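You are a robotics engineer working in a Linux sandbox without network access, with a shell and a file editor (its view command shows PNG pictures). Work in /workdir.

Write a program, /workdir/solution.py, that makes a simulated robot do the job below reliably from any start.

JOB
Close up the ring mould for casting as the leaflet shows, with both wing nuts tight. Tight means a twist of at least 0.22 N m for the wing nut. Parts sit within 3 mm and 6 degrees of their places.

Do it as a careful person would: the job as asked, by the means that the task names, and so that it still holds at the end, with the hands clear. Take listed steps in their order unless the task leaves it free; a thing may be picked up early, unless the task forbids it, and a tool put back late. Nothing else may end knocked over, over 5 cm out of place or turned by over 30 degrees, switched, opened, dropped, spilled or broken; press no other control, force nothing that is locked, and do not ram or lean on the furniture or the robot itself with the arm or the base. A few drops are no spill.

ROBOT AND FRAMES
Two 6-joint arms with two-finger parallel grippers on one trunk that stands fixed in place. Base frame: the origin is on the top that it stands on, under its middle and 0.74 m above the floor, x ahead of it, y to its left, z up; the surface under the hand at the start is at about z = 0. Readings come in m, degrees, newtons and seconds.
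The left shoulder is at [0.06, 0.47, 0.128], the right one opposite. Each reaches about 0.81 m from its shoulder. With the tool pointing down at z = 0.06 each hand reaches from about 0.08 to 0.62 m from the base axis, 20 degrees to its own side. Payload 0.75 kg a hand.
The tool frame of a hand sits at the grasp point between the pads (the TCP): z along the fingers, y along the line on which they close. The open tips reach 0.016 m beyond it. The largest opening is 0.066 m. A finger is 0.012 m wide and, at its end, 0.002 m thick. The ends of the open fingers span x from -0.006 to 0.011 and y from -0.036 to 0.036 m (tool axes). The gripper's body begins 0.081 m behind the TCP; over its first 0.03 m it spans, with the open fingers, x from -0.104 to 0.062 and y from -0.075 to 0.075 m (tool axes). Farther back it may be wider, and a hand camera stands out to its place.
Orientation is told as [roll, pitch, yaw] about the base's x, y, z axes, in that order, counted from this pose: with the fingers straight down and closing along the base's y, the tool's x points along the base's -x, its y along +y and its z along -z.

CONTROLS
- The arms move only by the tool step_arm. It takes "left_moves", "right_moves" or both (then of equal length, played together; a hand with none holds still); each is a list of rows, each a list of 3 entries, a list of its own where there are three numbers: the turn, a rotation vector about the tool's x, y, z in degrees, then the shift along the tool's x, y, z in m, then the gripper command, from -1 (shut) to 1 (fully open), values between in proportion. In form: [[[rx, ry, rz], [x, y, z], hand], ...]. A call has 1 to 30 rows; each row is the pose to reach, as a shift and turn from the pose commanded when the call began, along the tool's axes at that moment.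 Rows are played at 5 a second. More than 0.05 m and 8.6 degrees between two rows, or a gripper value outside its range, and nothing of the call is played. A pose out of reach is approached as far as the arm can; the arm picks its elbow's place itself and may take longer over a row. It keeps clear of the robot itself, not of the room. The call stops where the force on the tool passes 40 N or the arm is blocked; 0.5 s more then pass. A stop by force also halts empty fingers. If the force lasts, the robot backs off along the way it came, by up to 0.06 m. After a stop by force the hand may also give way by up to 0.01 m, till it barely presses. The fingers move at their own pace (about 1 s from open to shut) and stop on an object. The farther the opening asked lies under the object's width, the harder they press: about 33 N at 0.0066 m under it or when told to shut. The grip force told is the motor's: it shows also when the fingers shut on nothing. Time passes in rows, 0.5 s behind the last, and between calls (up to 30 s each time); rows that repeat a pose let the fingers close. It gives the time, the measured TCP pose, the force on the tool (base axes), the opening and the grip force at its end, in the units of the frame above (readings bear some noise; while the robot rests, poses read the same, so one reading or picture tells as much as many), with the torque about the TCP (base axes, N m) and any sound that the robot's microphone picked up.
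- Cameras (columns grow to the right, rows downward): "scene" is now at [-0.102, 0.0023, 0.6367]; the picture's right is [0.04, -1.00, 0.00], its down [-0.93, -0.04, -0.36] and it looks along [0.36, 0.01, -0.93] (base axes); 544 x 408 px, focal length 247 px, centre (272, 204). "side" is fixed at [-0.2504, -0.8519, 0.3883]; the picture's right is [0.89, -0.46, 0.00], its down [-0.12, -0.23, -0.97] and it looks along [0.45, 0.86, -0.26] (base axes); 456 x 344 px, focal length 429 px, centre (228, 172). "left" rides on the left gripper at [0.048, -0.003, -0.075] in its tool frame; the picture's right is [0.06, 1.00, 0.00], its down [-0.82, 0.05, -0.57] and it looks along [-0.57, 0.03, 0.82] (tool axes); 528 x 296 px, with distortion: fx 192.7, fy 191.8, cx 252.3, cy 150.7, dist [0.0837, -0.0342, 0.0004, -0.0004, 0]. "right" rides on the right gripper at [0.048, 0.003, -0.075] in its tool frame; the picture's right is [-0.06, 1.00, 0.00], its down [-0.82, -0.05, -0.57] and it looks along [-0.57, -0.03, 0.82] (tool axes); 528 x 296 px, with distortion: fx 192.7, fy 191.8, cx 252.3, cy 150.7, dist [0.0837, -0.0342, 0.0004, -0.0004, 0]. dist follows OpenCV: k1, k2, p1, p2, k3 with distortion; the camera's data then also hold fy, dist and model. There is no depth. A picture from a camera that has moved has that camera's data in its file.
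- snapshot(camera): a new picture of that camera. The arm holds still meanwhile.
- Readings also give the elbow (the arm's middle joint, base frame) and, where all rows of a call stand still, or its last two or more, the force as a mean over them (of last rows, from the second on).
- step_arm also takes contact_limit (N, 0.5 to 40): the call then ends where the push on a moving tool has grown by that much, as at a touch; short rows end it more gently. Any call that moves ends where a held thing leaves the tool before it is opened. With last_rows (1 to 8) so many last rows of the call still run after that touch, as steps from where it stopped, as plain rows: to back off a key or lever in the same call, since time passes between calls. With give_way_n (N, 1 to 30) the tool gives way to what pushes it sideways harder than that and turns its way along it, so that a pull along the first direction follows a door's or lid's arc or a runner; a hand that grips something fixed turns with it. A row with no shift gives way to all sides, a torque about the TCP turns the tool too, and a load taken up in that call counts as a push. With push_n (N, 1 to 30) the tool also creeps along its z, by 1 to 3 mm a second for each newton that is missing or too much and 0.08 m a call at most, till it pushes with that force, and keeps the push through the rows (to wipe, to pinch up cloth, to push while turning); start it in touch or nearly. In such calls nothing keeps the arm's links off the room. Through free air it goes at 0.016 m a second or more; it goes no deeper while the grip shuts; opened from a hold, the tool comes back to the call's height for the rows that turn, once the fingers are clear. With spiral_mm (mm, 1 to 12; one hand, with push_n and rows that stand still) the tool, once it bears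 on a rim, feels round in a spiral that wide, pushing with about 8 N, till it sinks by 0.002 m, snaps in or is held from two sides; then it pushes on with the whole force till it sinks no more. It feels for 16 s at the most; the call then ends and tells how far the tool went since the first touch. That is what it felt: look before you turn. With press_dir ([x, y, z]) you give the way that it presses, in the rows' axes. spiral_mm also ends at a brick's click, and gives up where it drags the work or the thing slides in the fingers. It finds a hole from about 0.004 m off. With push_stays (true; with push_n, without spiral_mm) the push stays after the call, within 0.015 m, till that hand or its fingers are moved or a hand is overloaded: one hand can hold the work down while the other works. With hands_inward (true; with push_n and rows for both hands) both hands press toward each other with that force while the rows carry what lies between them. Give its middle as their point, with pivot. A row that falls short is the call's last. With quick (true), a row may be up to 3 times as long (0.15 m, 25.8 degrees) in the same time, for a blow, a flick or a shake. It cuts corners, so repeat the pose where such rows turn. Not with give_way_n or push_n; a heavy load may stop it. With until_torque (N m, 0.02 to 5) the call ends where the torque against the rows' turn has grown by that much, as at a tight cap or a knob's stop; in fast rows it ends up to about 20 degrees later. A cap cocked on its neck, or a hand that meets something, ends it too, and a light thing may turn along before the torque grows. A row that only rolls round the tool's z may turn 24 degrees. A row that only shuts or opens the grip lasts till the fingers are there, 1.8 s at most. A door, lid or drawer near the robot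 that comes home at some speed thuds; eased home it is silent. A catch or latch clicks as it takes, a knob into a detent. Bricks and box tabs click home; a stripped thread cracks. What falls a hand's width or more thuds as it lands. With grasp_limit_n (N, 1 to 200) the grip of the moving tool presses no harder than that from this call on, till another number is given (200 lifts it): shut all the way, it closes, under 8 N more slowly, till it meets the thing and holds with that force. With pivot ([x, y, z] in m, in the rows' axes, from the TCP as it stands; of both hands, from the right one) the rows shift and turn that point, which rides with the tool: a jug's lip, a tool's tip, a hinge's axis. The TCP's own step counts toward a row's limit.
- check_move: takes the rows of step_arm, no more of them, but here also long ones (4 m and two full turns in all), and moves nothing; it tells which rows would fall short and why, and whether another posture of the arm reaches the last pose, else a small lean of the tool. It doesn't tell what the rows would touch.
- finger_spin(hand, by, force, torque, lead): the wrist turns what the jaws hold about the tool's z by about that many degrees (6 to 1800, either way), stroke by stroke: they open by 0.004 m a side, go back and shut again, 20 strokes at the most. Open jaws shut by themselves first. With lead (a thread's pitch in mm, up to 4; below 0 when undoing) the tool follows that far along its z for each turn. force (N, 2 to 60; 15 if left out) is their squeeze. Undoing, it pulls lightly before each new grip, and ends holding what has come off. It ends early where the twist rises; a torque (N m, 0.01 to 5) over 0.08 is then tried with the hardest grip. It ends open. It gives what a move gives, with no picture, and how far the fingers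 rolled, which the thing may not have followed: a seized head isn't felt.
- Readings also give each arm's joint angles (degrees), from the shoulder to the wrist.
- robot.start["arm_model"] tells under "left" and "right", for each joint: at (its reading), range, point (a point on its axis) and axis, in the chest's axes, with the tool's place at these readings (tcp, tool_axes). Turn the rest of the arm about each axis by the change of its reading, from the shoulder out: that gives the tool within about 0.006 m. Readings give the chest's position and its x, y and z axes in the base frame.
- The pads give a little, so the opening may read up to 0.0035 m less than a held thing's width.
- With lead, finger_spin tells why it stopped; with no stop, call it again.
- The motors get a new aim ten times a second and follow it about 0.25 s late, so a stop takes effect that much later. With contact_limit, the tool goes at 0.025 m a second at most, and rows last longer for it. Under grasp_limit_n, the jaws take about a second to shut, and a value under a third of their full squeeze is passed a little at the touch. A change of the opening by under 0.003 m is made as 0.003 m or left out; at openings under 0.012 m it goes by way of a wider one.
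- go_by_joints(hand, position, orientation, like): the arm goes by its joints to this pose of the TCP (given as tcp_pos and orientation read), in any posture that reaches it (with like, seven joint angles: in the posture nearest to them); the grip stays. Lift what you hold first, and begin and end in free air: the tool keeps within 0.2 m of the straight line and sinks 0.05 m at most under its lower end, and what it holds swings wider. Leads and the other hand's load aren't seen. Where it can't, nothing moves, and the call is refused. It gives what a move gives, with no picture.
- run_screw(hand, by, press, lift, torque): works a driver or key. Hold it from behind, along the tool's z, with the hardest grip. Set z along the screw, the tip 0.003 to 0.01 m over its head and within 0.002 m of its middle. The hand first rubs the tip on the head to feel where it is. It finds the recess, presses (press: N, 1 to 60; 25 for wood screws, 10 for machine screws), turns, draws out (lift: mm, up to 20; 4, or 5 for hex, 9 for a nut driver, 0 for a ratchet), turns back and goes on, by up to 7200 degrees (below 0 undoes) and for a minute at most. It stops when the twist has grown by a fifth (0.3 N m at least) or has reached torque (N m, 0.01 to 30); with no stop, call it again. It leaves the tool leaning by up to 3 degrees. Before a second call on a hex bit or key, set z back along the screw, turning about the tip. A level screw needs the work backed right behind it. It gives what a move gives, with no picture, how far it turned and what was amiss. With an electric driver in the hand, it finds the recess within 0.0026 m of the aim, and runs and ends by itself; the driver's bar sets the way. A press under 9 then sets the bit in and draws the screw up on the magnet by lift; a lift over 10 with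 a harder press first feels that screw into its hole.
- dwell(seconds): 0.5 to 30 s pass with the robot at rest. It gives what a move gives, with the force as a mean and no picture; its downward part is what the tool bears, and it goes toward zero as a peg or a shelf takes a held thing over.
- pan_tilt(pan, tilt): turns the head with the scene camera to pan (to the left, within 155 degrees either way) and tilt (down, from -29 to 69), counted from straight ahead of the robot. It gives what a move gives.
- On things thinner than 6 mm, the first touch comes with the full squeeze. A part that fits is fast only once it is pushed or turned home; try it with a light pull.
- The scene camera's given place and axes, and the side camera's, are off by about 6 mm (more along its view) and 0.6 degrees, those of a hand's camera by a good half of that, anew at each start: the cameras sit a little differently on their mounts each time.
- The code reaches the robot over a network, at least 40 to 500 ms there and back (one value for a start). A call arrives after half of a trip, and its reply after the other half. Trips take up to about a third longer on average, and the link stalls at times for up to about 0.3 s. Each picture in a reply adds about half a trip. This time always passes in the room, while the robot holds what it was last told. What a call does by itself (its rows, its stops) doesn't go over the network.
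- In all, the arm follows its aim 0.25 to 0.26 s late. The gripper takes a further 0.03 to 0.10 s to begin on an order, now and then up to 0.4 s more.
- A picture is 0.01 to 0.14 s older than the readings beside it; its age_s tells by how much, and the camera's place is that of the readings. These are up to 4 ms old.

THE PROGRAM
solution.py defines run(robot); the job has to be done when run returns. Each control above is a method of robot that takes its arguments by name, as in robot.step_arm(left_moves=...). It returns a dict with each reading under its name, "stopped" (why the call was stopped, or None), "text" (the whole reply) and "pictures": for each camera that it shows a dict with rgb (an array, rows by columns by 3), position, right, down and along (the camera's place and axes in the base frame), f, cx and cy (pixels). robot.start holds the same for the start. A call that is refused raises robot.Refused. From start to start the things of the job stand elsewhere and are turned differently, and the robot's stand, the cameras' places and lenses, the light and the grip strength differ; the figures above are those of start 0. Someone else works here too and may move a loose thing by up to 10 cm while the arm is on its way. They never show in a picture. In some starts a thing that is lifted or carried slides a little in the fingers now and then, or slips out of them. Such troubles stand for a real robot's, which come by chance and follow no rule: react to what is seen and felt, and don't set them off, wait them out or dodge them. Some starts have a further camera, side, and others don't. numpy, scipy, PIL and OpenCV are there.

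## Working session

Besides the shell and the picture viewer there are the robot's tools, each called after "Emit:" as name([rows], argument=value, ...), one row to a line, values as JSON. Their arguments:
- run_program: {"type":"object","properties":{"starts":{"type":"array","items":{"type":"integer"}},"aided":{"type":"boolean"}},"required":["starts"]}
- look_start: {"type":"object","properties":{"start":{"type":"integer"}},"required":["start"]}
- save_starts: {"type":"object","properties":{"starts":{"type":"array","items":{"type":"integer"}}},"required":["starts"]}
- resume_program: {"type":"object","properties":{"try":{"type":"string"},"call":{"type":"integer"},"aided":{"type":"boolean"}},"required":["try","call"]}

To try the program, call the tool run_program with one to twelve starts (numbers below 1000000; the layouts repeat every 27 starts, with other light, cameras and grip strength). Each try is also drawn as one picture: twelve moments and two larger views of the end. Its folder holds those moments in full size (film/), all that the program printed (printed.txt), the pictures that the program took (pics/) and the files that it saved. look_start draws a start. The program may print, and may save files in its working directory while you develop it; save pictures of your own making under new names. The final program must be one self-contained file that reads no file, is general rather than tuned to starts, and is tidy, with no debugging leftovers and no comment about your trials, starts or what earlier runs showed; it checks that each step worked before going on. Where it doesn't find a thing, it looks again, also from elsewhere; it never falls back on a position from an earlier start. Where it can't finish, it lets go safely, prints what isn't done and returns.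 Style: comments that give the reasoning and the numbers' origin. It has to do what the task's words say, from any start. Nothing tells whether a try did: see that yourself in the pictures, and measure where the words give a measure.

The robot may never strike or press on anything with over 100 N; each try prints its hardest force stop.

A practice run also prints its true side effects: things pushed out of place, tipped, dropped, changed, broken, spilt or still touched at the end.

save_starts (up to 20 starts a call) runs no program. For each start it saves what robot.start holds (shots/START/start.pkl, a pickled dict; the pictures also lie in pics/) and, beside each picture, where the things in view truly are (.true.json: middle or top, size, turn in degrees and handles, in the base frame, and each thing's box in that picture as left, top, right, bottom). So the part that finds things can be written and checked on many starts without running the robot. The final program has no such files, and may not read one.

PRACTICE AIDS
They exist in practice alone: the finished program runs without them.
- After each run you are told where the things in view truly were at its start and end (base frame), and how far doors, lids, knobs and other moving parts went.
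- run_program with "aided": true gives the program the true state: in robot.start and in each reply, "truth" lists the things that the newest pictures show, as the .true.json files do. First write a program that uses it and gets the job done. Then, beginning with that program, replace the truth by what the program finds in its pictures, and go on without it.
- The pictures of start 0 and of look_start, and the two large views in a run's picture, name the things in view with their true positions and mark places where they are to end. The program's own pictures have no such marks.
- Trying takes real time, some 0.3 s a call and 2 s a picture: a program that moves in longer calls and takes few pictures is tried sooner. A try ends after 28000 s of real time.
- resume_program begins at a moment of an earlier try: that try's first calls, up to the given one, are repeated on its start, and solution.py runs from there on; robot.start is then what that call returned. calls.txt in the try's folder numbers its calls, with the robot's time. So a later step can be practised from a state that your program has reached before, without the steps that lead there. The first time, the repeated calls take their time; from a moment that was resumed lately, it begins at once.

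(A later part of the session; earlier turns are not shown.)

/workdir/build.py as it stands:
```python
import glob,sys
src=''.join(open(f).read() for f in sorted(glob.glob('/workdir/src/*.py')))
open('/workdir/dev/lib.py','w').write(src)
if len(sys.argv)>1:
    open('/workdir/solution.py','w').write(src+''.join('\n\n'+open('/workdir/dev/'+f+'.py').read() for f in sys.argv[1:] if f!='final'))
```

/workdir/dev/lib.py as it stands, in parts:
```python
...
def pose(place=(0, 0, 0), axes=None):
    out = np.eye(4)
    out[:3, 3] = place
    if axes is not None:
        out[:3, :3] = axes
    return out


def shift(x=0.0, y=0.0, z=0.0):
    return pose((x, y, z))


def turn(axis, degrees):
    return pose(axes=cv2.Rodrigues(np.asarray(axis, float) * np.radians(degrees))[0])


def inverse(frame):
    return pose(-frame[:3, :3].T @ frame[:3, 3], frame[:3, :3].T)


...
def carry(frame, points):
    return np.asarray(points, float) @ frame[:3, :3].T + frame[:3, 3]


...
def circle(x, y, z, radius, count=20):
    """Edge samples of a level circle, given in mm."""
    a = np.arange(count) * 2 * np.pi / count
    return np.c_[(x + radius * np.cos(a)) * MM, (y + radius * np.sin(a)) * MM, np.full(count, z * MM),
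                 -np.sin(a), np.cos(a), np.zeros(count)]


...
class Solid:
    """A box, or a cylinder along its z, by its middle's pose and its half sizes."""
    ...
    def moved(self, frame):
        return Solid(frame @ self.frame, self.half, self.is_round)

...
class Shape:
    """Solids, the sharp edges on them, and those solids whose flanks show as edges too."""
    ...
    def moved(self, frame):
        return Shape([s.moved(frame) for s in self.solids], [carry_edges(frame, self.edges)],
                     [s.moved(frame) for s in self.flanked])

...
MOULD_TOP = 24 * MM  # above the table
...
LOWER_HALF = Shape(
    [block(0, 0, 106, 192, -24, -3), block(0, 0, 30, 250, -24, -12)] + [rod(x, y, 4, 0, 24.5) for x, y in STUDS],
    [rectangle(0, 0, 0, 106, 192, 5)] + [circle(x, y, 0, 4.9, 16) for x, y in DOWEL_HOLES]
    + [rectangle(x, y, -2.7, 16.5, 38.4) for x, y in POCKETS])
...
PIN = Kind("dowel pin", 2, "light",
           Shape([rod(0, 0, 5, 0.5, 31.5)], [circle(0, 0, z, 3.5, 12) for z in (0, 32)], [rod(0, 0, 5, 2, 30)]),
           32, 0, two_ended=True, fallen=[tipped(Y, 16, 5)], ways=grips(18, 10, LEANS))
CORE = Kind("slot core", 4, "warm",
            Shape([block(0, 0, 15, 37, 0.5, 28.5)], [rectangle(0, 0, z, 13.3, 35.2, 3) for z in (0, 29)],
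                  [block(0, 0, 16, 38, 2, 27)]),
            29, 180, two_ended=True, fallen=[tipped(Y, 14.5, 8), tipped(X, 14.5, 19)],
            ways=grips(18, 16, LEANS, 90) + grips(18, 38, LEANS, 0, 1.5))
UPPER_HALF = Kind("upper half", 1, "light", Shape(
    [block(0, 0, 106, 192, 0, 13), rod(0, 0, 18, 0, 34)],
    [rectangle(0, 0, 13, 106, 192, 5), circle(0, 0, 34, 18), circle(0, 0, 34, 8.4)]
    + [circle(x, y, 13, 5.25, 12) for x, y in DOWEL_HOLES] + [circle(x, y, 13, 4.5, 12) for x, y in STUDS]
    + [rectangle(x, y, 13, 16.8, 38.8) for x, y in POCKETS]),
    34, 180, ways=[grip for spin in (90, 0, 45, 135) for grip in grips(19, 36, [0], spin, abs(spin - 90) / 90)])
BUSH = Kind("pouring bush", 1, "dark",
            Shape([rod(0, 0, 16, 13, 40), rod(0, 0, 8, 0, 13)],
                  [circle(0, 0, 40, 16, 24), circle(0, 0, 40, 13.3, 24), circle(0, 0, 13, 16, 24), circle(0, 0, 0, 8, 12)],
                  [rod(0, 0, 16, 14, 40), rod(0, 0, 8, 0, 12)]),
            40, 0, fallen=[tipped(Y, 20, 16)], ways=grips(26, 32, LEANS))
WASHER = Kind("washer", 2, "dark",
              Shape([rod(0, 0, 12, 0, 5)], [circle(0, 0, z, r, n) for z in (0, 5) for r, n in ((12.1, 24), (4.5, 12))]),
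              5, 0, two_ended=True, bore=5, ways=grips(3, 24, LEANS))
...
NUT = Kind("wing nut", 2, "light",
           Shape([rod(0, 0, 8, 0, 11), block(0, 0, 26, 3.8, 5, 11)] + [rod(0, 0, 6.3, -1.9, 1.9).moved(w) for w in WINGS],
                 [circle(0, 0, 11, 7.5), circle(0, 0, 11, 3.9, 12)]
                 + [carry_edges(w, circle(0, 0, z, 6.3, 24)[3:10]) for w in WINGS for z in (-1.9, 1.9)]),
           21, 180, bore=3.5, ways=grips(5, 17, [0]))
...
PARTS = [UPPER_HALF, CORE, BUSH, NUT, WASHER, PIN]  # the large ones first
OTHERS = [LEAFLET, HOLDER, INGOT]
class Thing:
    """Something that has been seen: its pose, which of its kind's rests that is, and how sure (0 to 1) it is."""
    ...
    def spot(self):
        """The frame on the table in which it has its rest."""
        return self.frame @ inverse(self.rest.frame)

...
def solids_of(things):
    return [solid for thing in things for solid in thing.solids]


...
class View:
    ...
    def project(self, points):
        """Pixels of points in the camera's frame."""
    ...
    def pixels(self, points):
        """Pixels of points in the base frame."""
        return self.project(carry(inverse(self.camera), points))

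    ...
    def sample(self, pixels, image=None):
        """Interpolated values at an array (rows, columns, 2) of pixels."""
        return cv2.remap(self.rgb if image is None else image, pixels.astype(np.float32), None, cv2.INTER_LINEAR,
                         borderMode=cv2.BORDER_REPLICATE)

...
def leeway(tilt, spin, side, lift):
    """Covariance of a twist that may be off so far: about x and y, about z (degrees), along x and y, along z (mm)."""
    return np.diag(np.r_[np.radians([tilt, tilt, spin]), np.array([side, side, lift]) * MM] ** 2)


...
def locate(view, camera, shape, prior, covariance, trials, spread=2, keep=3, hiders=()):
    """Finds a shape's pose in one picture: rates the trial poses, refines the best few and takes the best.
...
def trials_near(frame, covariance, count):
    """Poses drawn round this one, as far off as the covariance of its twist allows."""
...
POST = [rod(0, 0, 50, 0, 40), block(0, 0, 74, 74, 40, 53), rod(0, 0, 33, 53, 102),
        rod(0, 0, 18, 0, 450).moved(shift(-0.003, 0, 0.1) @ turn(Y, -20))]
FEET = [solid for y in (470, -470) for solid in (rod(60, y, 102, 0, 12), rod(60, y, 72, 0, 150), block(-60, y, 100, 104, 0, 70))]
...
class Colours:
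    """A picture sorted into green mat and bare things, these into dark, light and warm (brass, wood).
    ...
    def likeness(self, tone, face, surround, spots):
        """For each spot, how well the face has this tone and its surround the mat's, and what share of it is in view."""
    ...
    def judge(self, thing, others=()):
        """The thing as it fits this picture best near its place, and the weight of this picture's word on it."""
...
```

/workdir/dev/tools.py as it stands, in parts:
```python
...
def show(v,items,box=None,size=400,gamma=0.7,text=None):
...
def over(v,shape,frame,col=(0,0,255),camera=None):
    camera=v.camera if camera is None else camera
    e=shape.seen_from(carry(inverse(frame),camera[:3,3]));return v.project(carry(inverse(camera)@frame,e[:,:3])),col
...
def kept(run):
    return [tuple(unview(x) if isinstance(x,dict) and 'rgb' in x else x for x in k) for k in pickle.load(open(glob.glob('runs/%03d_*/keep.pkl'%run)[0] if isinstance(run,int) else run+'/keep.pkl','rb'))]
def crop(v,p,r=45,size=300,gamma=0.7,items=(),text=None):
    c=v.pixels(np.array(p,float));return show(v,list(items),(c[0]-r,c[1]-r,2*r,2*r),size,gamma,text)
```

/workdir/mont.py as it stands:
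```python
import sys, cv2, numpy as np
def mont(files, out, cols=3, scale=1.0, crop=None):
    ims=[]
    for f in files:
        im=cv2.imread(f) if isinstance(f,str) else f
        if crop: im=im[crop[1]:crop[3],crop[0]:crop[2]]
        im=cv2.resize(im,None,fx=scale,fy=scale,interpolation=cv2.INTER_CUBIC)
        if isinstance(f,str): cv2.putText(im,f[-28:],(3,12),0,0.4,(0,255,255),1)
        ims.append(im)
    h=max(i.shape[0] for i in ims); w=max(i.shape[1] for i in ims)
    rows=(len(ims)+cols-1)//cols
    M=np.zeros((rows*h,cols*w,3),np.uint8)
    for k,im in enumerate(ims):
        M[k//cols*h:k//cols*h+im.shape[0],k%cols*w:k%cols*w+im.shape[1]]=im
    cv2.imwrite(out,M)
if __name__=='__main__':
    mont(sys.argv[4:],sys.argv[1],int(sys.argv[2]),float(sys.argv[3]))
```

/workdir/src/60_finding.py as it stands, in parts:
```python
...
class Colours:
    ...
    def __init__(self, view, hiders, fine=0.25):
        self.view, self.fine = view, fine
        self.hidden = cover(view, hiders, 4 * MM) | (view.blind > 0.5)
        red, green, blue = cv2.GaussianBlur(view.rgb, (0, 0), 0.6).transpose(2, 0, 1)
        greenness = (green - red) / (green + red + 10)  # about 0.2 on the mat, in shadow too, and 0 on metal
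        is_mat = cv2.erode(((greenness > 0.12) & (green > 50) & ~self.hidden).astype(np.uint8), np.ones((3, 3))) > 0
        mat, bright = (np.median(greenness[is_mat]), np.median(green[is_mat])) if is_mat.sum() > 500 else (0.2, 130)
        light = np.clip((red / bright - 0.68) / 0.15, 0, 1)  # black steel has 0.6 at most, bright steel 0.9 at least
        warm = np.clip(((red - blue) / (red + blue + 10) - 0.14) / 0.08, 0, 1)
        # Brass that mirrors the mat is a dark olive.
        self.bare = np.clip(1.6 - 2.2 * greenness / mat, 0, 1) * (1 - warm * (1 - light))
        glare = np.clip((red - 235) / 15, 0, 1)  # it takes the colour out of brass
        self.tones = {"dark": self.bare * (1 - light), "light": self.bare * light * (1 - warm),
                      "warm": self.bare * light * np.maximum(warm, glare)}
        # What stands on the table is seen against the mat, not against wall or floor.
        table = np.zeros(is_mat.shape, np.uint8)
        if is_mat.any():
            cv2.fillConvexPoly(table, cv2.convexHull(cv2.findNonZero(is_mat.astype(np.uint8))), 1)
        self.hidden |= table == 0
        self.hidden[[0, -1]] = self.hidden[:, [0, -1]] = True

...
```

```bash
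cd /workdir; for s in 0 1 4; do echo == $s; grep -v "^  File\|^    \|^Traceback" runs/015_start$s/log.txt | cut -c1-220 | awk '/surveyed/||p{p=1;print} /overview/{print}' | head -70; done
```

```text
== 0
overview True (array([145.11,  49.43,  23.97]), np.float64(-0.5343185610685542)) ['ingo(448,465)1.15', 'hold(208,318)1.08', 'leaf(442,41)0.90', 'ingo(452,390)0.88', 'half(262,-308)1.08']
surveyed ['half(262,-308)1.02', 'wash(270,15)0.99', 'core(258,77)0.99', 'wash(233,139)0.96', 'core(-37,91)0.91', 'nut(7,-196)0.89', 'bush(16,160)0.89', 'core(145,204)0.88', 'pin(-12,267)0.83', 'pin(87,254)0.81', 'nut(42,
CHECKPOINT 38 t 97.6 
PLAN dowel pin left -5.5 cost 0.0 open 24 pin(-12,267)0.83 -> [182.85 128.08  11.97] 0.2s
  take_in left [-0.01  0.27  0.07] 11/12 0.2s ['bush(16,160)0.69']
HITCH in find_again : the dowel pin isn't where it was t 116.2 call 43
  take_in left [0.   0.3  0.17] 12/12 0.5s ['pin(-12,267)0.61']
  take_in left [0.   0.3  0.17] 12/12 0.4s []
surveyed ['half(262,-308)1.02', 'pin(86,254)0.99', 'wash(270,15)0.99', 'core(258,77)0.99', 'wash(233,139)0.89', 'core(145,204)0.89', 'core(-37,90)0.89', 'nut(7,-196)0.89', 'bush(15,161)0.89', 'nut(42,-70)0.79', 'core(306
CHECKPOINT 47 t 124.2 
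PLAN dowel pin left -5.5 cost 0.0 open 24 pin(86,254)0.99 -> [182.85 128.08  11.97] 0.2s
  take_in left [0.09 0.25 0.08] 12/12 0.2s ['pin(87,254)0.68']
  again [ 0.06  0.02  0.   -0.01  0.5   0.17] sh 0.67 mk 0.03 from plan [ 0.06  0.02  0.    0.79 -0.06  0.17] T[-0.1 -0.3 -0.2] tilt 0 yaw -64.0
  picked 0.0084 33.2 hold [ 0.01  0.08 -0.15  0.42 -0.   -0.91]
  sight left [ 0.09  0.05  0.06  0.08 -0.04 -0.08] sh 1.00 mk 0.20
  hold [  0.57 -14.99  -0.16   2.61  -0.98   3.74] ['[-0.39  0.19  0.13] 0.58 -0.03', '[-14.99   2.61   3.74] 0.86 0.20'] 0.0084 T[6.9 0.6 3.9] tilt 0 yaw -64.0
  lined 7 [ 0.41 -0.31  1.41]
  BLOCKED [-0.38 -0.49  9.66] [0.8 0.2 9.5]
  sight left [ 0.06 -0.    0.01  0.14 -0.26  0.02] sh 0.96 mk 0.18
  hold [ 0.2   2.27 -0.38 -1.59 -0.58  7.07] ['[-0.74 -0.37  0.05] 0.50 0.07', '[ 2.27 -1.59  7.07] 0.64 0.19'] 0.0084 T[ 7.4  0.8 10. ] tilt 15 yaw -65.0
  lined 7 [-0.09 -0.19  2.22]
  lowered [-1.15 -0.1   2.29] [-2.1  5.7  8.7]
  sight left [ 0.12  0.02  0.06  0.29  0.   -0.17] sh 0.95 mk 0.20
  seat [ 0.07  0.28 -0.01  0.02 -0.05  2.57] sh 0.60 mk 0.33 T[ 93. -21. -23.] tilt 90 yaw 139.0 t 178.7
CHECKPOINT 86 t 178.7 
PLAN dowel pin left -5.5 cost 0.0 open 24 pin(-13,267)0.71 -> [107.38 -29.22  11.97] 0.4s
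  take_in left [-0.01  0.27  0.08] 9/11 0.2s []
HITCH in find_again : the dowel pin isn't where it was t 182.2 call 88
  take_in left [-0.    0.3   0.17] 10/11 0.5s ['bush(15,161)0.67']
  take_in left [0.12 0.24 0.17] 11/11 1.0s []
surveyed ['half(262,-308)1.02', 'core(258,77)1.03', 'core(146,203)1.01', 'wash(270,16)1.01', 'wash(233,140)1.01', 'nut(7,-196)0.89', 'core(-38,89)0.89', 'core(307,267)0.84', 'nut(42,-70)0.79', 'bush(15,161)0.77', 'pinL(2
CHECKPOINT 92 t 191.3 
PLAN dowel pin left -17.1 cost 3.2 open 24 pinL(276,106)0.71 -> [107.38 -29.22  11.97] 1.1s
  take_in left [0.3  0.14 0.05] 11/11 0.3s []
  again [-0.01 -0.   -1.43 -0.02  1.59 -0.06] sh 0.54 mk 0.08 from plan [-0.01 -0.   -2.07  2.24  4.44 -0.06] T[-2.6 -4.1  0. ] tilt 90 yaw 139.0
HITCH in pick : there is no room for the fingers at the dowel pin t 196.7 call 94
CHECKPOINT 94 t 196.7 
PLAN dowel pin None 1.1s
CHECKPOINT 94 t 196.7 
PLAN dowel pin None 1.1s
CHECKPOINT 94 t 196.7 
PLAN dowel pin None 1.1s
CHECKPOINT 94 t 196.7 
PLAN dowel pin None 1.0s
CHECKPOINT 94 t 196.7 
PLAN dowel pin None 1.0s
HITCH in do : no hand can take a dowel pin to its seat t 196.7 call 94
<run_path>.Hitch: no hand can take a dowel pin to its seat

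END t 196.7 calls 94 real 220 cpu 28
== 1
overview True (array([196.07,   1.25,  24.02]), np.float64(0.06714752459548426)) ['ingo(496,423)1.15', 'hold(256,273)0.94', 'leaf(472,60)0.90', 'ingo(501,348)0.86', 'half(260,-292)1.07']
surveyed ['half(261,-292)1.07', 'core(88,179)0.98', 'wash(40,75)0.96', 'nut(211,-147)0.95', 'nut(101,2)0.95', 'pin(-5,99)0.92', 'core(336,171)0.87', 'wash(47,-122)0.84', 'core(152,243)0.82', 'core(63,241)0.81', 'bush(333
CHECKPOINT 32 t 78.4 
PLAN dowel pin left -5.6 cost 0.0 open 24 pin(109,279)0.74 -> [232.98  80.3   12.02] 0.8s
  take_in left [0.11 0.28 0.08] 12/12 0.4s []
  again [ 0.03 -0.06 -0.    0.08  0.58  0.  ] sh 0.96 mk 0.24 from plan [ 0.03 -0.06 -0.    0.43 -0.18  0.  ] T[ 0.2 -0.1  0. ] tilt 0 yaw 148.0
  picked 0.0088 21.7 hold [ 0.02  0.07  0.09 -0.97 -0.01 -0.62]
  sight left [ 0.08  0.09  0.03  0.43 -0.15 -0.09] sh 1.00 mk 0.19
  hold [-0.01 -0.17  0.   -0.02 -0.02 -0.03] ['[-0.17 -0.02 -0.03] 0.75 0.01', '[-0.83 -0.27 -0.2 ] 0.75 0.03'] 0.0088 T[-0.1 -0.7  0.8] tilt 0 yaw -166.0
  lined 7 [ 0.22 -0.18  1.94]
  lowered [ 0.34  0.47 -0.07] [0.1 1.7 6.4]
  sight left [0.1  0.04 0.05 0.07 0.06 0.01] sh 1.00 mk 0.19
  seat [-0.56 -0.05 -0.01 -0.01 -0.06 -0.1 ] sh 0.80 mk 0.12 T[ 0. -0. -0.] tilt 0 yaw -167.0 t 124.3
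CHECKPOINT 61 t 124.3 
PLAN dowel pin left -6.7 cost 1.0 open 24 pin(-5,99)0.92 -> [159.17 -77.79  12.02] 1.3s
  take_in left [-0.01  0.11  0.07] 11/11 0.3s []
  again [-0.01 -0.06 -0.01  0.47  0.26  0.12] sh 0.79 mk 0.20 from plan [-0.01 -0.06 -0.01  0.31  0.2   0.12] T[-0.2  0.6 -0.1] tilt 0 yaw -144.0
  picked 0.0088 21.5 hold [-0.08  0.05 -0.17  0.41  0.04 -0.66]
  sight left [-0.01  0.02  0.11 -0.02  0.    0.11] sh 0.95 mk 0.07
  hold [ -0.22 -30.87  -0.07 -16.54   0.18  -6.04] ['[ 0.47 -0.09  0.03] 0.58 0.08', '[-30.87 -16.54  -6.04] 0.92 0.15'] 0.0088 T[-8.  -4.4  0.5] tilt 0 yaw 126.0
  lined 9 [0.15 0.11 1.81]
  BLOCKED [-0.43 -1.05  6.43] [-2.7  6.8  7.4]
  sight left [-0.02  0.01  0.03  0.08 -0.23 -0.01] sh 1.00 mk 0.04
  hold [-0.47 14.74 -0.07 -3.81 -0.34  3.54] ['[ 0.69 -0.1   0.03] 0.58 -0.00', '[14.74 -3.81  3.54] 0.72 0.23'] 0.0088 T[-10.9  -6.2  11.3] tilt 31 yaw 125.0
  lined 4 [0.16 0.13 1.57]
  BLOCKED [-0.11 -1.71  4.01] [0.2 0.9 8.3]
  sight left [-0.01  0.   -0.02  0.05 -0.13 -0.04] sh 1.00 mk 0.04
  hold [-0.36 -1.16  0.24  1.72 -0.3   0.94] ['[-1.16  1.72  0.94] 0.62 -0.00', '[-0.68  1.59  1.72] 0.71 -0.00'] 0.0088 T[-10.8  -5.5   7.5] tilt 15 yaw 127.0
  lined 3 [-0.03  0.11  2.15]
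  BLOCKED [-0.1  -1.78  4.16] [1.3 0.6 8.1]
  sight left [-0.01 -0.    0.    0.14 -0.05  0.  ] sh 1.00 mk 0.04
  hold [ 0.2   0.05 -0.1   0.17  0.16  0.34] ['[0.05 0.17 0.34] 0.92 0.13', '[7.63 2.7  4.05] 0.73 0.07'] 0.0088 T[-10.5  -5.    8.3] tilt 17 yaw 128.0
  lined 3 [ 0.13 -0.41  2.91]
  BLOCKED [ 0.14 -1.94  3.71] [ 1.7 -0.3  9.1]
  sight left [-0.    0.01 -0.01  0.09 -0.07 -0.02] sh 1.00 mk 0.04
  hold [-0.66 -2.05  0.03 -0.31  0.03 -0.48] ['[-2.05 -0.31 -0.48] 0.82 0.08', '[-3.2   6.95 -1.76] 0.83 -0.02'] 0.0088 T[-9.8 -5.8  8.4] tilt 16 yaw 128.0
  lined 7 [-0.37  0.43  3.51]
  BLOCKED [-0.16 -1.43  3.59] [0.9 3.3 9.4]
HITCH in put : the dowel pin doesn't go into its seat t 251.5 call 138
<run_path>.Hitch: the dowel pin doesn't go into its seat

END t 251.5 calls 138 real 286 cpu 19
== 4
overview True (array([145.78, -48.43,  24.  ]), np.float64(0.41764946726128344)) ['ingo(442,373)1.16', 'hold(221,261)1.04', 'leaf(428,21)0.85', 'ingo(447,298)0.85', 'half(245,-329)1.09']
surveyed ['half(245,-328)1.02', 'core(214,107)0.99', 'core(132,136)0.95', 'pin(301,315)0.93', 'nut(-1,-147)0.90', 'pin(232,16)0.90', 'core(32,309)0.88', 'wash(49,-61)0.86', 'wash(228,52)0.84', 'core(-39,125)0.79', 'bushL
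CHECKPOINT 46 t 131.1 
PLAN dowel pin left -5.5 cost 0.0 open 24 pin(301,315)0.93 -> [182.21  30.84  12.01] 0.3s
  take_in left [0.3  0.31 0.08] 12/12 0.1s []
  again [-0.04  0.02 -0.    0.31 -0.15 -0.15] sh 0.50 mk 0.00 from plan [-0.04  0.02 -0.    0.53  0.02 -0.15] T[-2.1  0.1  0.2] tilt 0 yaw 30.0
  picked 0.0086 33.6 hold [ 0.03 -0.13  0.2  -0.17 -0.01 -1.33]
  sight left [ 0.02 -0.12  0.12  0.31 -0.33  0.01] sh 0.94 mk 0.27
  hold [  0.38 -30.44  -0.09  -2.35   0.07   9.38] ['[-0.1  -0.37 -0.46] 0.67 -0.08', '[-30.44  -2.35   9.38] 0.67 0.31'] 0.0086 T[-5.2  3.8 12.5] tilt 0 yaw -180.0
  lined 5 [-0.19 -0.35  2.4 ]
  BLOCKED [ 0.19 -2.55  3.41] [-0.7  0.8  7.4]
  sight left [-0.05 -0.02 -0.01  0.21 -0.61  0.55] sh 0.95 mk 0.32
  hold [-0.05  8.   -0.51 -1.78 -0.34 -1.67] ['[ 0.19  0.01 -0.01] 0.17 -0.20', '[ 8.   -1.78 -1.67] 0.50 0.05'] 0.0086 T[-6.5  3.4  7.8] tilt 30 yaw -176.0
  lined 3 [-0.01 -0.11  1.81]
  lowered [ 1.05 -0.63 -0.25] [0.1 5.3 1.5]
  sight left [-0.01  0.06  0.01  0.06  0.09  0.11] sh 0.92 mk 0.33
  seat [-0.99 -0.36 -0.07 -0.19  0.24 -1.33] sh 0.56 mk 0.19 T[-4.  2.  7.] tilt 25 yaw -176.0 t 200.9
CHECKPOINT 85 t 200.9 
PLAN dowel pin right -5.8 cost 0.0 open 24 pin(232,16)0.90 -> [ 109.36 -127.69   12.  ] 0.5s
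  take_in right [0.23 0.01 0.08] 11/11 0.2s []
  again [ 0.03 -0.07 -0.    0.45  0.7  -0.04] sh 0.67 mk 0.16 from plan [ 0.03 -0.07 -0.    0.5   0.37 -0.04] T[-0.7  0.4  0. ] tilt 0 yaw 140.0
  picked 0.0085 33.0 hold [-0.26  0.04  0.05  0.04  0.08 -1.37]
  sight right [ 0.13  0.17  0.07 -0.06  0.32  0.43] sh 0.98 mk 0.22
  hold [ 0.28 -8.33  0.05 10.09 -0.05  9.87] ['[ 0.35 -0.01 -0.03] 0.67 0.03', '[-8.33 10.09  9.87] 0.67 0.17'] 0.0085 T[11.2 -6.   9.4] tilt 0 yaw 156.0
  lined 3 [ 0.26 -0.1   2.38]
  BLOCKED [-0.3   1.06  4.54] [-0.8 -3.  13.3]
  sight right [ 0.12  0.09  0.01 -0.34 -0.1   0.27] sh 0.96 mk 0.22
  hold [ -0.09 -14.47  -0.01  -1.72   0.07   3.55] ['[-1.3  -0.08  0.53] 0.12 -0.25', '[-14.47  -1.72   3.55] 0.90 0.21'] 0.0085 T[14.6 -8.2 12.1] tilt 8 yaw 156.0
  lined 4 [ 0.06 -0.45  1.89]
  BLOCKED [0.27 1.2  4.51] [ 0.4 -1.2  9.9]
  sight right [ 0.1   0.02 -0.04  0.17  0.13  0.43] sh 0.93 mk 0.21
  hold [ 0.9   7.87  1.    1.7  -0.17 -0.23] ['[ 2.13 -1.27 -1.16] 0.54 0.09', '[ 7.87  1.7  -0.23] 0.75 0.16'] 0.0086 T[16.1 -8.8  6.8] tilt 23 yaw 157.0
  lined 7 [0.02 0.21 2.42]
  BLOCKED [-0.12  1.54  2.92] [ 0.6 -4.8 15.2]
  sight right [ 0.03  0.09  0.02 -0.28  0.24  0.08] sh 0.96 mk 0.21
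  hold [ 0.36  0.54 -0.18  0.43 -0.36 -0.12] ['[ 0.54  0.43 -0.12] 0.50 0.12', '[-3.35  0.16  0.96] 0.54 0.07'] 0.0086 T[14.9 -8.3  9.7] tilt 15 yaw 158.0
  lined 11 [0.04 0.27 2.07]
  BLOCKED [0.62 1.88 3.03] [ 1.2 -1.8 14.1]
  sight right [ 0.04  0.12  0.01 -0.21 -0.21  0.03] sh 0.98 mk 0.21
  hold [ 0.15 -9.75 -1.46 -3.02 -1.21 -1.69] ['[-0.66  1.54  0.46] 0.60 0.15', '[-9.75 -3.02 -1.69] 0.83 0.24'] 0.0086 T[15.6 -6.4  8.7] tilt 15 yaw 158.0
  lined 15 [0.01 0.38 1.32]
  BLOCKED [0.56 2.61 6.4 ] [ 1.3 -1.8 12.9]
HITCH in put : the dowel pin doesn't go into its seat t 335.4 call 174
<run_path>.Hitch: the dowel pin doesn't go into its seat

END t 335.4 calls 174 real 368 cpu 21
```

```bash
cd /workdir && cat > dev/t31.py <<'E'
from tools import *
KN={k.name:k for k in PARTS+OTHERS}
ims=[]
for run in sorted(glob.glob('runs/015_*')):
    K=kept(run);prev=None
    for k in K:
        if k[0]=='held' and (prev is None or norm(prev-k[4])>1e-6):
            v,lens,h,b=k[1:5];kind=KN[h[0]];c=v.project(carry(inverse(lens)@b,[0,0,0.016]))
            box=(c[0]-40,c[1]-40,80,80)
            ims+=[show(v,[],box,320,1.0),show(v,[over(v,kind.shape,b,(0,0,255),lens)],box,320,1.0)]
        if k[0]=='held': prev=k[3][1]
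    for k in K:
        if k[0]=='take' and k[1].camera[2,3]<0.16 and len(k[3])<=5:
            v=k[1];W=np.eye(4)
            for t in k[4]:
                if t['name']=='dowel pin' and norm(np.array(t['centre'])-v.camera[:3,3])<0.16 and t['centre'][2]<0.02: ims.append(crop(v,t['centre'],40,320,1.0))
mont(ims,'v/a.png',6)
E
cd dev && python3 t31.py
```

```text
(no output)
```

View /workdir/v/a.png

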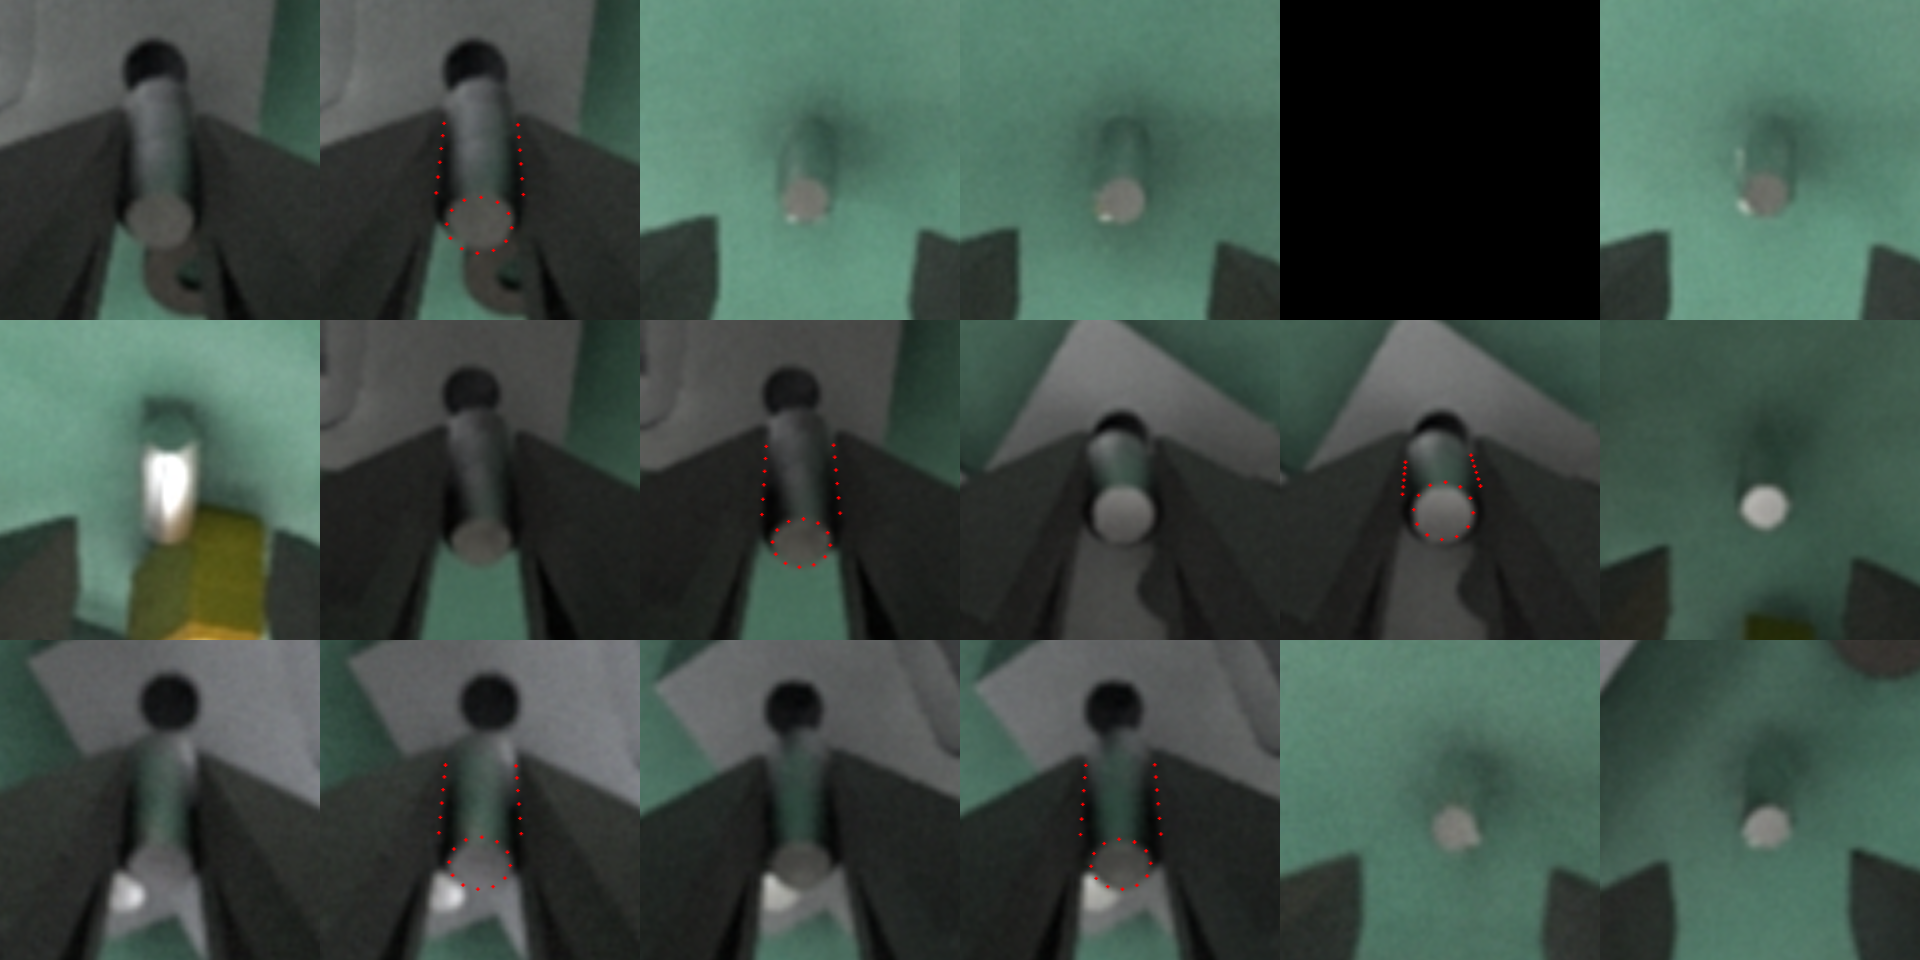

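```bash
cd /workdir && cat >> dev/tools.py <<'E'
KN={k.name:k for k in PARTS+OTHERS}
KINDS={'dowel pin':PIN,'slot core':CORE,'upper mould half':UPPER_HALF,'pouring bush':BUSH,'thick washer':WASHER,'wing nut':NUT}
def unplain(p): return None if p is None else Thing(KN[p[0]],p[1],KN[p[0]].rests[p[2]],p[3])
def Wof(M):
    m=M[:3,3];return pose([min((0.146,0.196),key=lambda x:abs(x-m[0])),min((-.05,0,.05),key=lambda x:abs(x-m[1])),MOULD_TOP])@inverse(M)
def dm(t): return np.r_[np.degrees(t[:3]),t[3:]*1e3]
def upright(T,M):
    "true upright things on the table, in the run's frame"
    out=[]
    for t in T:
        k=KINDS.get(t['name'])
        if k and t['tilt']<3 and t['foot_top_z'][0]<0.002: out.append(Thing(k,inverse(Wof(M))@shift(*t['centre'][:2])@turn(Z,t['yaw']-(90 if k in(CORE,UPPER_HALF) else 0))))
    return out
E
cat > dev/t32.py <<'E'
from tools import *
ims=[]
for run in sorted(glob.glob('runs/015_*')):
    for k in kept(run):
        if k[0]!='take': continue
        v,loose,fixed,T,M,arms=k[1:];fx=POST+FEET+LOWER_HALF.moved(M).solids+solids_of([unplain(p) for p in fixed])
        C=None
        for t in upright(T,M):
            d=norm(t.middle-v.camera[:3,3])
            if d>0.2 or t.kind is UPPER_HALF: continue
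            C=C or Colours(v,fx+[Solid(*s) for s in arms])
            j,w=C.judge(t)
            if w<0.3: continue
            r=t.rest;m=C.likeness(t.kind.tone,r.face,r.surround,j.spot[None])[0][0]
            face=v.sample(v.pixels(carry(j.spot,r.face))[None],np.dstack([C.bare,C.tones[t.kind.tone]]).astype(np.float32))[0].mean(0)
            extra=''
            if t.kind is PIN:
                rs=[]
                for R in(3.3,3.5,3.7,3.9,4.1,4.3):
                    f=locate(v,v.camera,Shape([],[circle(0,0,32,R,24)]),j.frame,leeway(.01,.01,2,.01),trials_near(j.frame,leeway(.01,.01,1,.01),100));rs.append(f.mark)
                extra=np.array(rs)
            print(run[-6:],t.kind.name,'d %.2f w %.1f mark %.2f like %.2f'%(d,w,j.mark,m),face,extra)
E
cd dev && python3 t32.py
```

```text
start0 washer d 0.20 w 2.0 mark 0.97 like 0.93 [0.99 0.99] 
start0 dowel pin d 0.19 w 2.1 mark 1.03 like 0.82 [0.91 0.91] [0.55 0.54 0.54 0.55 0.54 0.53]
start0 dowel pin d 0.14 w 3.0 mark 0.43 like 0.48 [0.75 0.48] [-0.03 -0.04 -0.06 -0.06 -0.13 -0.1 ]
start0 dowel pin d 0.14 w 3.0 mark 0.61 like 0.66 [0.79 0.65] [0.18 0.21 0.2  0.22 0.21 0.04]
start0 dowel pin d 0.14 w 3.0 mark 0.22 like 0.26 [0.75 0.25] [ 0.03  0.05 -0.   -0.02 -0.04 -0.05]
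start0 pouring bush d 0.18 w 0.5 mark 0.29 like 0.48 [0.97 0.97] 
start0 washer d 0.16 w 3.0 mark 1.07 like 0.71 [0.97 0.97] 
start1 dowel pin d 0.15 w 3.0 mark 0.94 like 0.92 [0.92 0.9 ] [0.56 0.56 0.56 0.55 0.52 0.41]
start1 slot core d 0.18 w 2.9 mark 1.09 like 0.90 [1.   0.99] 
start1 slot core d 0.16 w 3.0 mark 1.07 like 0.91 [1.   0.99] 
start1 dowel pin d 0.15 w 3.0 mark 0.91 like 0.82 [0.88 0.84] [0.53 0.53 0.54 0.51 0.44 0.23]
start1 slot core d 0.19 w 2.2 mark 0.97 like 0.80 [1.   0.99] 
start1 washer d 0.17 w 3.0 mark 0.99 like 0.95 [1. 1.] 
start4 dowel pin d 0.19 w 2.3 mark 0.98 like 0.87 [0.91 0.89] [0.55 0.56 0.55 0.54 0.45 0.3 ]
start4 washer d 0.20 w 0.5 mark 0.73 like 0.76 [1. 1.] 
start4 dowel pin d 0.15 w 3.0 mark 0.72 like 0.74 [0.85 0.75] [0.27 0.28 0.28 0.23 0.21 0.1 ]
start4 dowel pin d 0.15 w 3.0 mark 0.83 like 0.82 [0.86 0.81] [0.37 0.38 0.41 0.39 0.29 0.23]
start4 washer d 0.16 w 3.0 mark 1.00 like 0.96 [0.98 0.98] 
```

```bash
cd /workdir && python3 - <<'E'
s=open('src/60_finding.py').read()
old=s[s.index("        mat, bright = (np.median"):s.index("        warm = np.clip(")]
new='''        mat, bright = (np.median(greenness[is_mat]), np.median(green[is_mat])) if is_mat.sum() > 500 else (0.2, 130)
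        # The hand casts a shadow, so brightness is measured against the mat near by.
        sums, counts = (cv2.blur(image.astype(np.float32), (61, 61)) for image in (green * is_mat, is_mat))
        bright = np.minimum((sums + 0.1 * bright) / (counts + 0.1), bright)
        light = np.clip((red / bright - 0.66) / 0.15, 0, 1)  # black steel has 0.6 at most, bright steel 0.8 at least
'''
open('src/60_finding.py','w').write(s.replace(old,new))
E
python3 build.py; cd dev; python3 t32.py | cut -c1-70; python3 t26.py 6 | cut -c1-260
```

```text
start0 washer d 0.20 w 2.0 mark 0.97 like 0.93 [0.99 0.99] 
start0 dowel pin d 0.19 w 2.1 mark 1.03 like 0.86 [0.92 0.91] [0.55 0.
start0 dowel pin d 0.14 w 3.0 mark 0.59 like 0.69 [0.76 0.67] [-0.03 -
start0 dowel pin d 0.14 w 3.0 mark 0.73 like 0.77 [0.79 0.76] [0.18 0.
start0 dowel pin d 0.14 w 3.0 mark 0.43 like 0.50 [0.76 0.48] [ 0.03  
start0 pouring bush d 0.18 w 0.5 mark 0.29 like 0.49 [0.97 0.97] 
start0 washer d 0.16 w 3.0 mark 1.07 like 0.71 [0.97 0.97] 
start1 dowel pin d 0.15 w 3.0 mark 0.95 like 0.93 [0.92 0.92] [0.56 0.
start1 slot core d 0.18 w 2.9 mark 1.08 like 0.88 [1.   0.99] 
start1 slot core d 0.16 w 3.0 mark 1.07 like 0.91 [1. 1.] 
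start1 dowel pin d 0.15 w 3.0 mark 0.92 like 0.87 [0.87 0.86] [0.53 0.
start1 slot core d 0.19 w 2.2 mark 0.97 like 0.68 [1.   0.99] 
start1 washer d 0.17 w 3.0 mark 0.77 like 0.74 [0.98 0.78] 
start4 dowel pin d 0.19 w 2.3 mark 1.00 like 0.87 [0.91 0.9 ] [0.55 0.
start4 washer d 0.20 w 0.5 mark 0.73 like 0.76 [1. 1.] 
start4 dowel pin d 0.15 w 3.0 mark 0.77 like 0.85 [0.86 0.83] [0.27 0.
start4 dowel pin d 0.15 w 3.0 mark 0.87 like 0.88 [0.88 0.86] [0.37 0.
start4 washer d 0.16 w 3.0 mark 1.00 like 0.96 [0.98 0.98] 
runs/013_start34 post [-5.33  5.62] true [-6.54  6.28] 0.91
  final 12 ['half 0.96 d2', 'core 0.98 d0', 'core 0.97 d0', 'nut 0.96 d1', 'wash 0.94 d1', 'nut 0.94 d1', 'bush 0.93 d2', 'core 0.93 d0', 'core 0.92 d0', 'pin 0.89 d1', 'wash 0.88 d1', 'pin(L) 0.83 d1']
  rest ['!pin 0.66 d18', '!bush(L) 0.61 d4', '!bush(L) 0.58 d7', '!pin 0.57 d212']
runs/014_start31 post [ 9.34 -8.65] true [ 8.21 -7.79] 0.94
  final 12 ['half 0.93 d3', 'core 1.01 d0', 'core 0.97 d0', 'wash 0.97 d0', 'core 0.96 d3', 'pin 0.93 d1', 'nut 0.93 d1', 'pin 0.88 d0', 'wash 0.87 d1', 'core 0.85 d2', 'nut 0.85 d2', 'bush(L) 0.81 d1']
  rest ['!bush(L) 0.67 d12', '!bush 0.65 d5']
runs/014_start37 post [ 3.78 -5.01] true [ 7.15 -4.34] 0.57
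  final 12 ['half 1.06 d7', 'wash 1.02 d1', 'core 1.01 d1', 'wash 0.99 d1', 'pin 0.95 d1', 'core 0.94 d0', 'pin 0.94 d1', 'nut 0.94 d0', 'core 0.92 d2', 'nut 0.84 d2', 'core 0.83 d1', 'bush 0.78 d2']
  rest ['!nut 0.59 d293']
runs/014_start40 post [-2.5  -1.01] true [-4.29 -0.28] 0.91
  final 11 ['half 0.73 d5', 'core 1.06 d0', 'core 1.00 d0', 'core 1.00 d0', 'nut 0.99 d1', 'wash 0.99 d0', 'pin 0.93 d1', 'wash 0.93 d1', 'pin 0.92 d1', 'bush 0.90 d0', 'core 0.90 d1']
  rest ['!nut 0.58 d204', '!nut 0.57 d331', '!pin 0.56 d560', '!bush(L) 0.56 d5']
runs/014_start47 post [0.08 0.07] true [1.98 1.09] 0.88
  final 12 ['half 0.96 d1', 'pin 1.03 d1', 'nut 1.02 d0', 'core 1.00 d0', 'nut 0.99 d1', 'pin 0.99 d1', 'wash 0.98 d1', 'core 0.97 d1', 'core 0.95 d1', 'core 0.91 d1', 'bush(L) 0.87 d1', 'wash 0.77 d0']
  rest ['!bush(L) 0.64 d10', '!bush 0.61 d3']
runs/014_start51 post [4.4 1.2] true [3.37 2.97] 0.88
  final 12 ['half 0.96 d3', 'core 0.99 d0', 'nut 0.99 d1', 'wash 0.94 d1', 'nut 0.94 d1', 'bush 0.93 d1', 'wash 0.93 d0', 'core 0.92 d1', 'core 0.91 d1', 'core 0.91 d0', 'pin 0.86 d2', 'pin 0.86 d1']
  rest ['!pin 0.60 d386', '!pin 0.58 d391']
```

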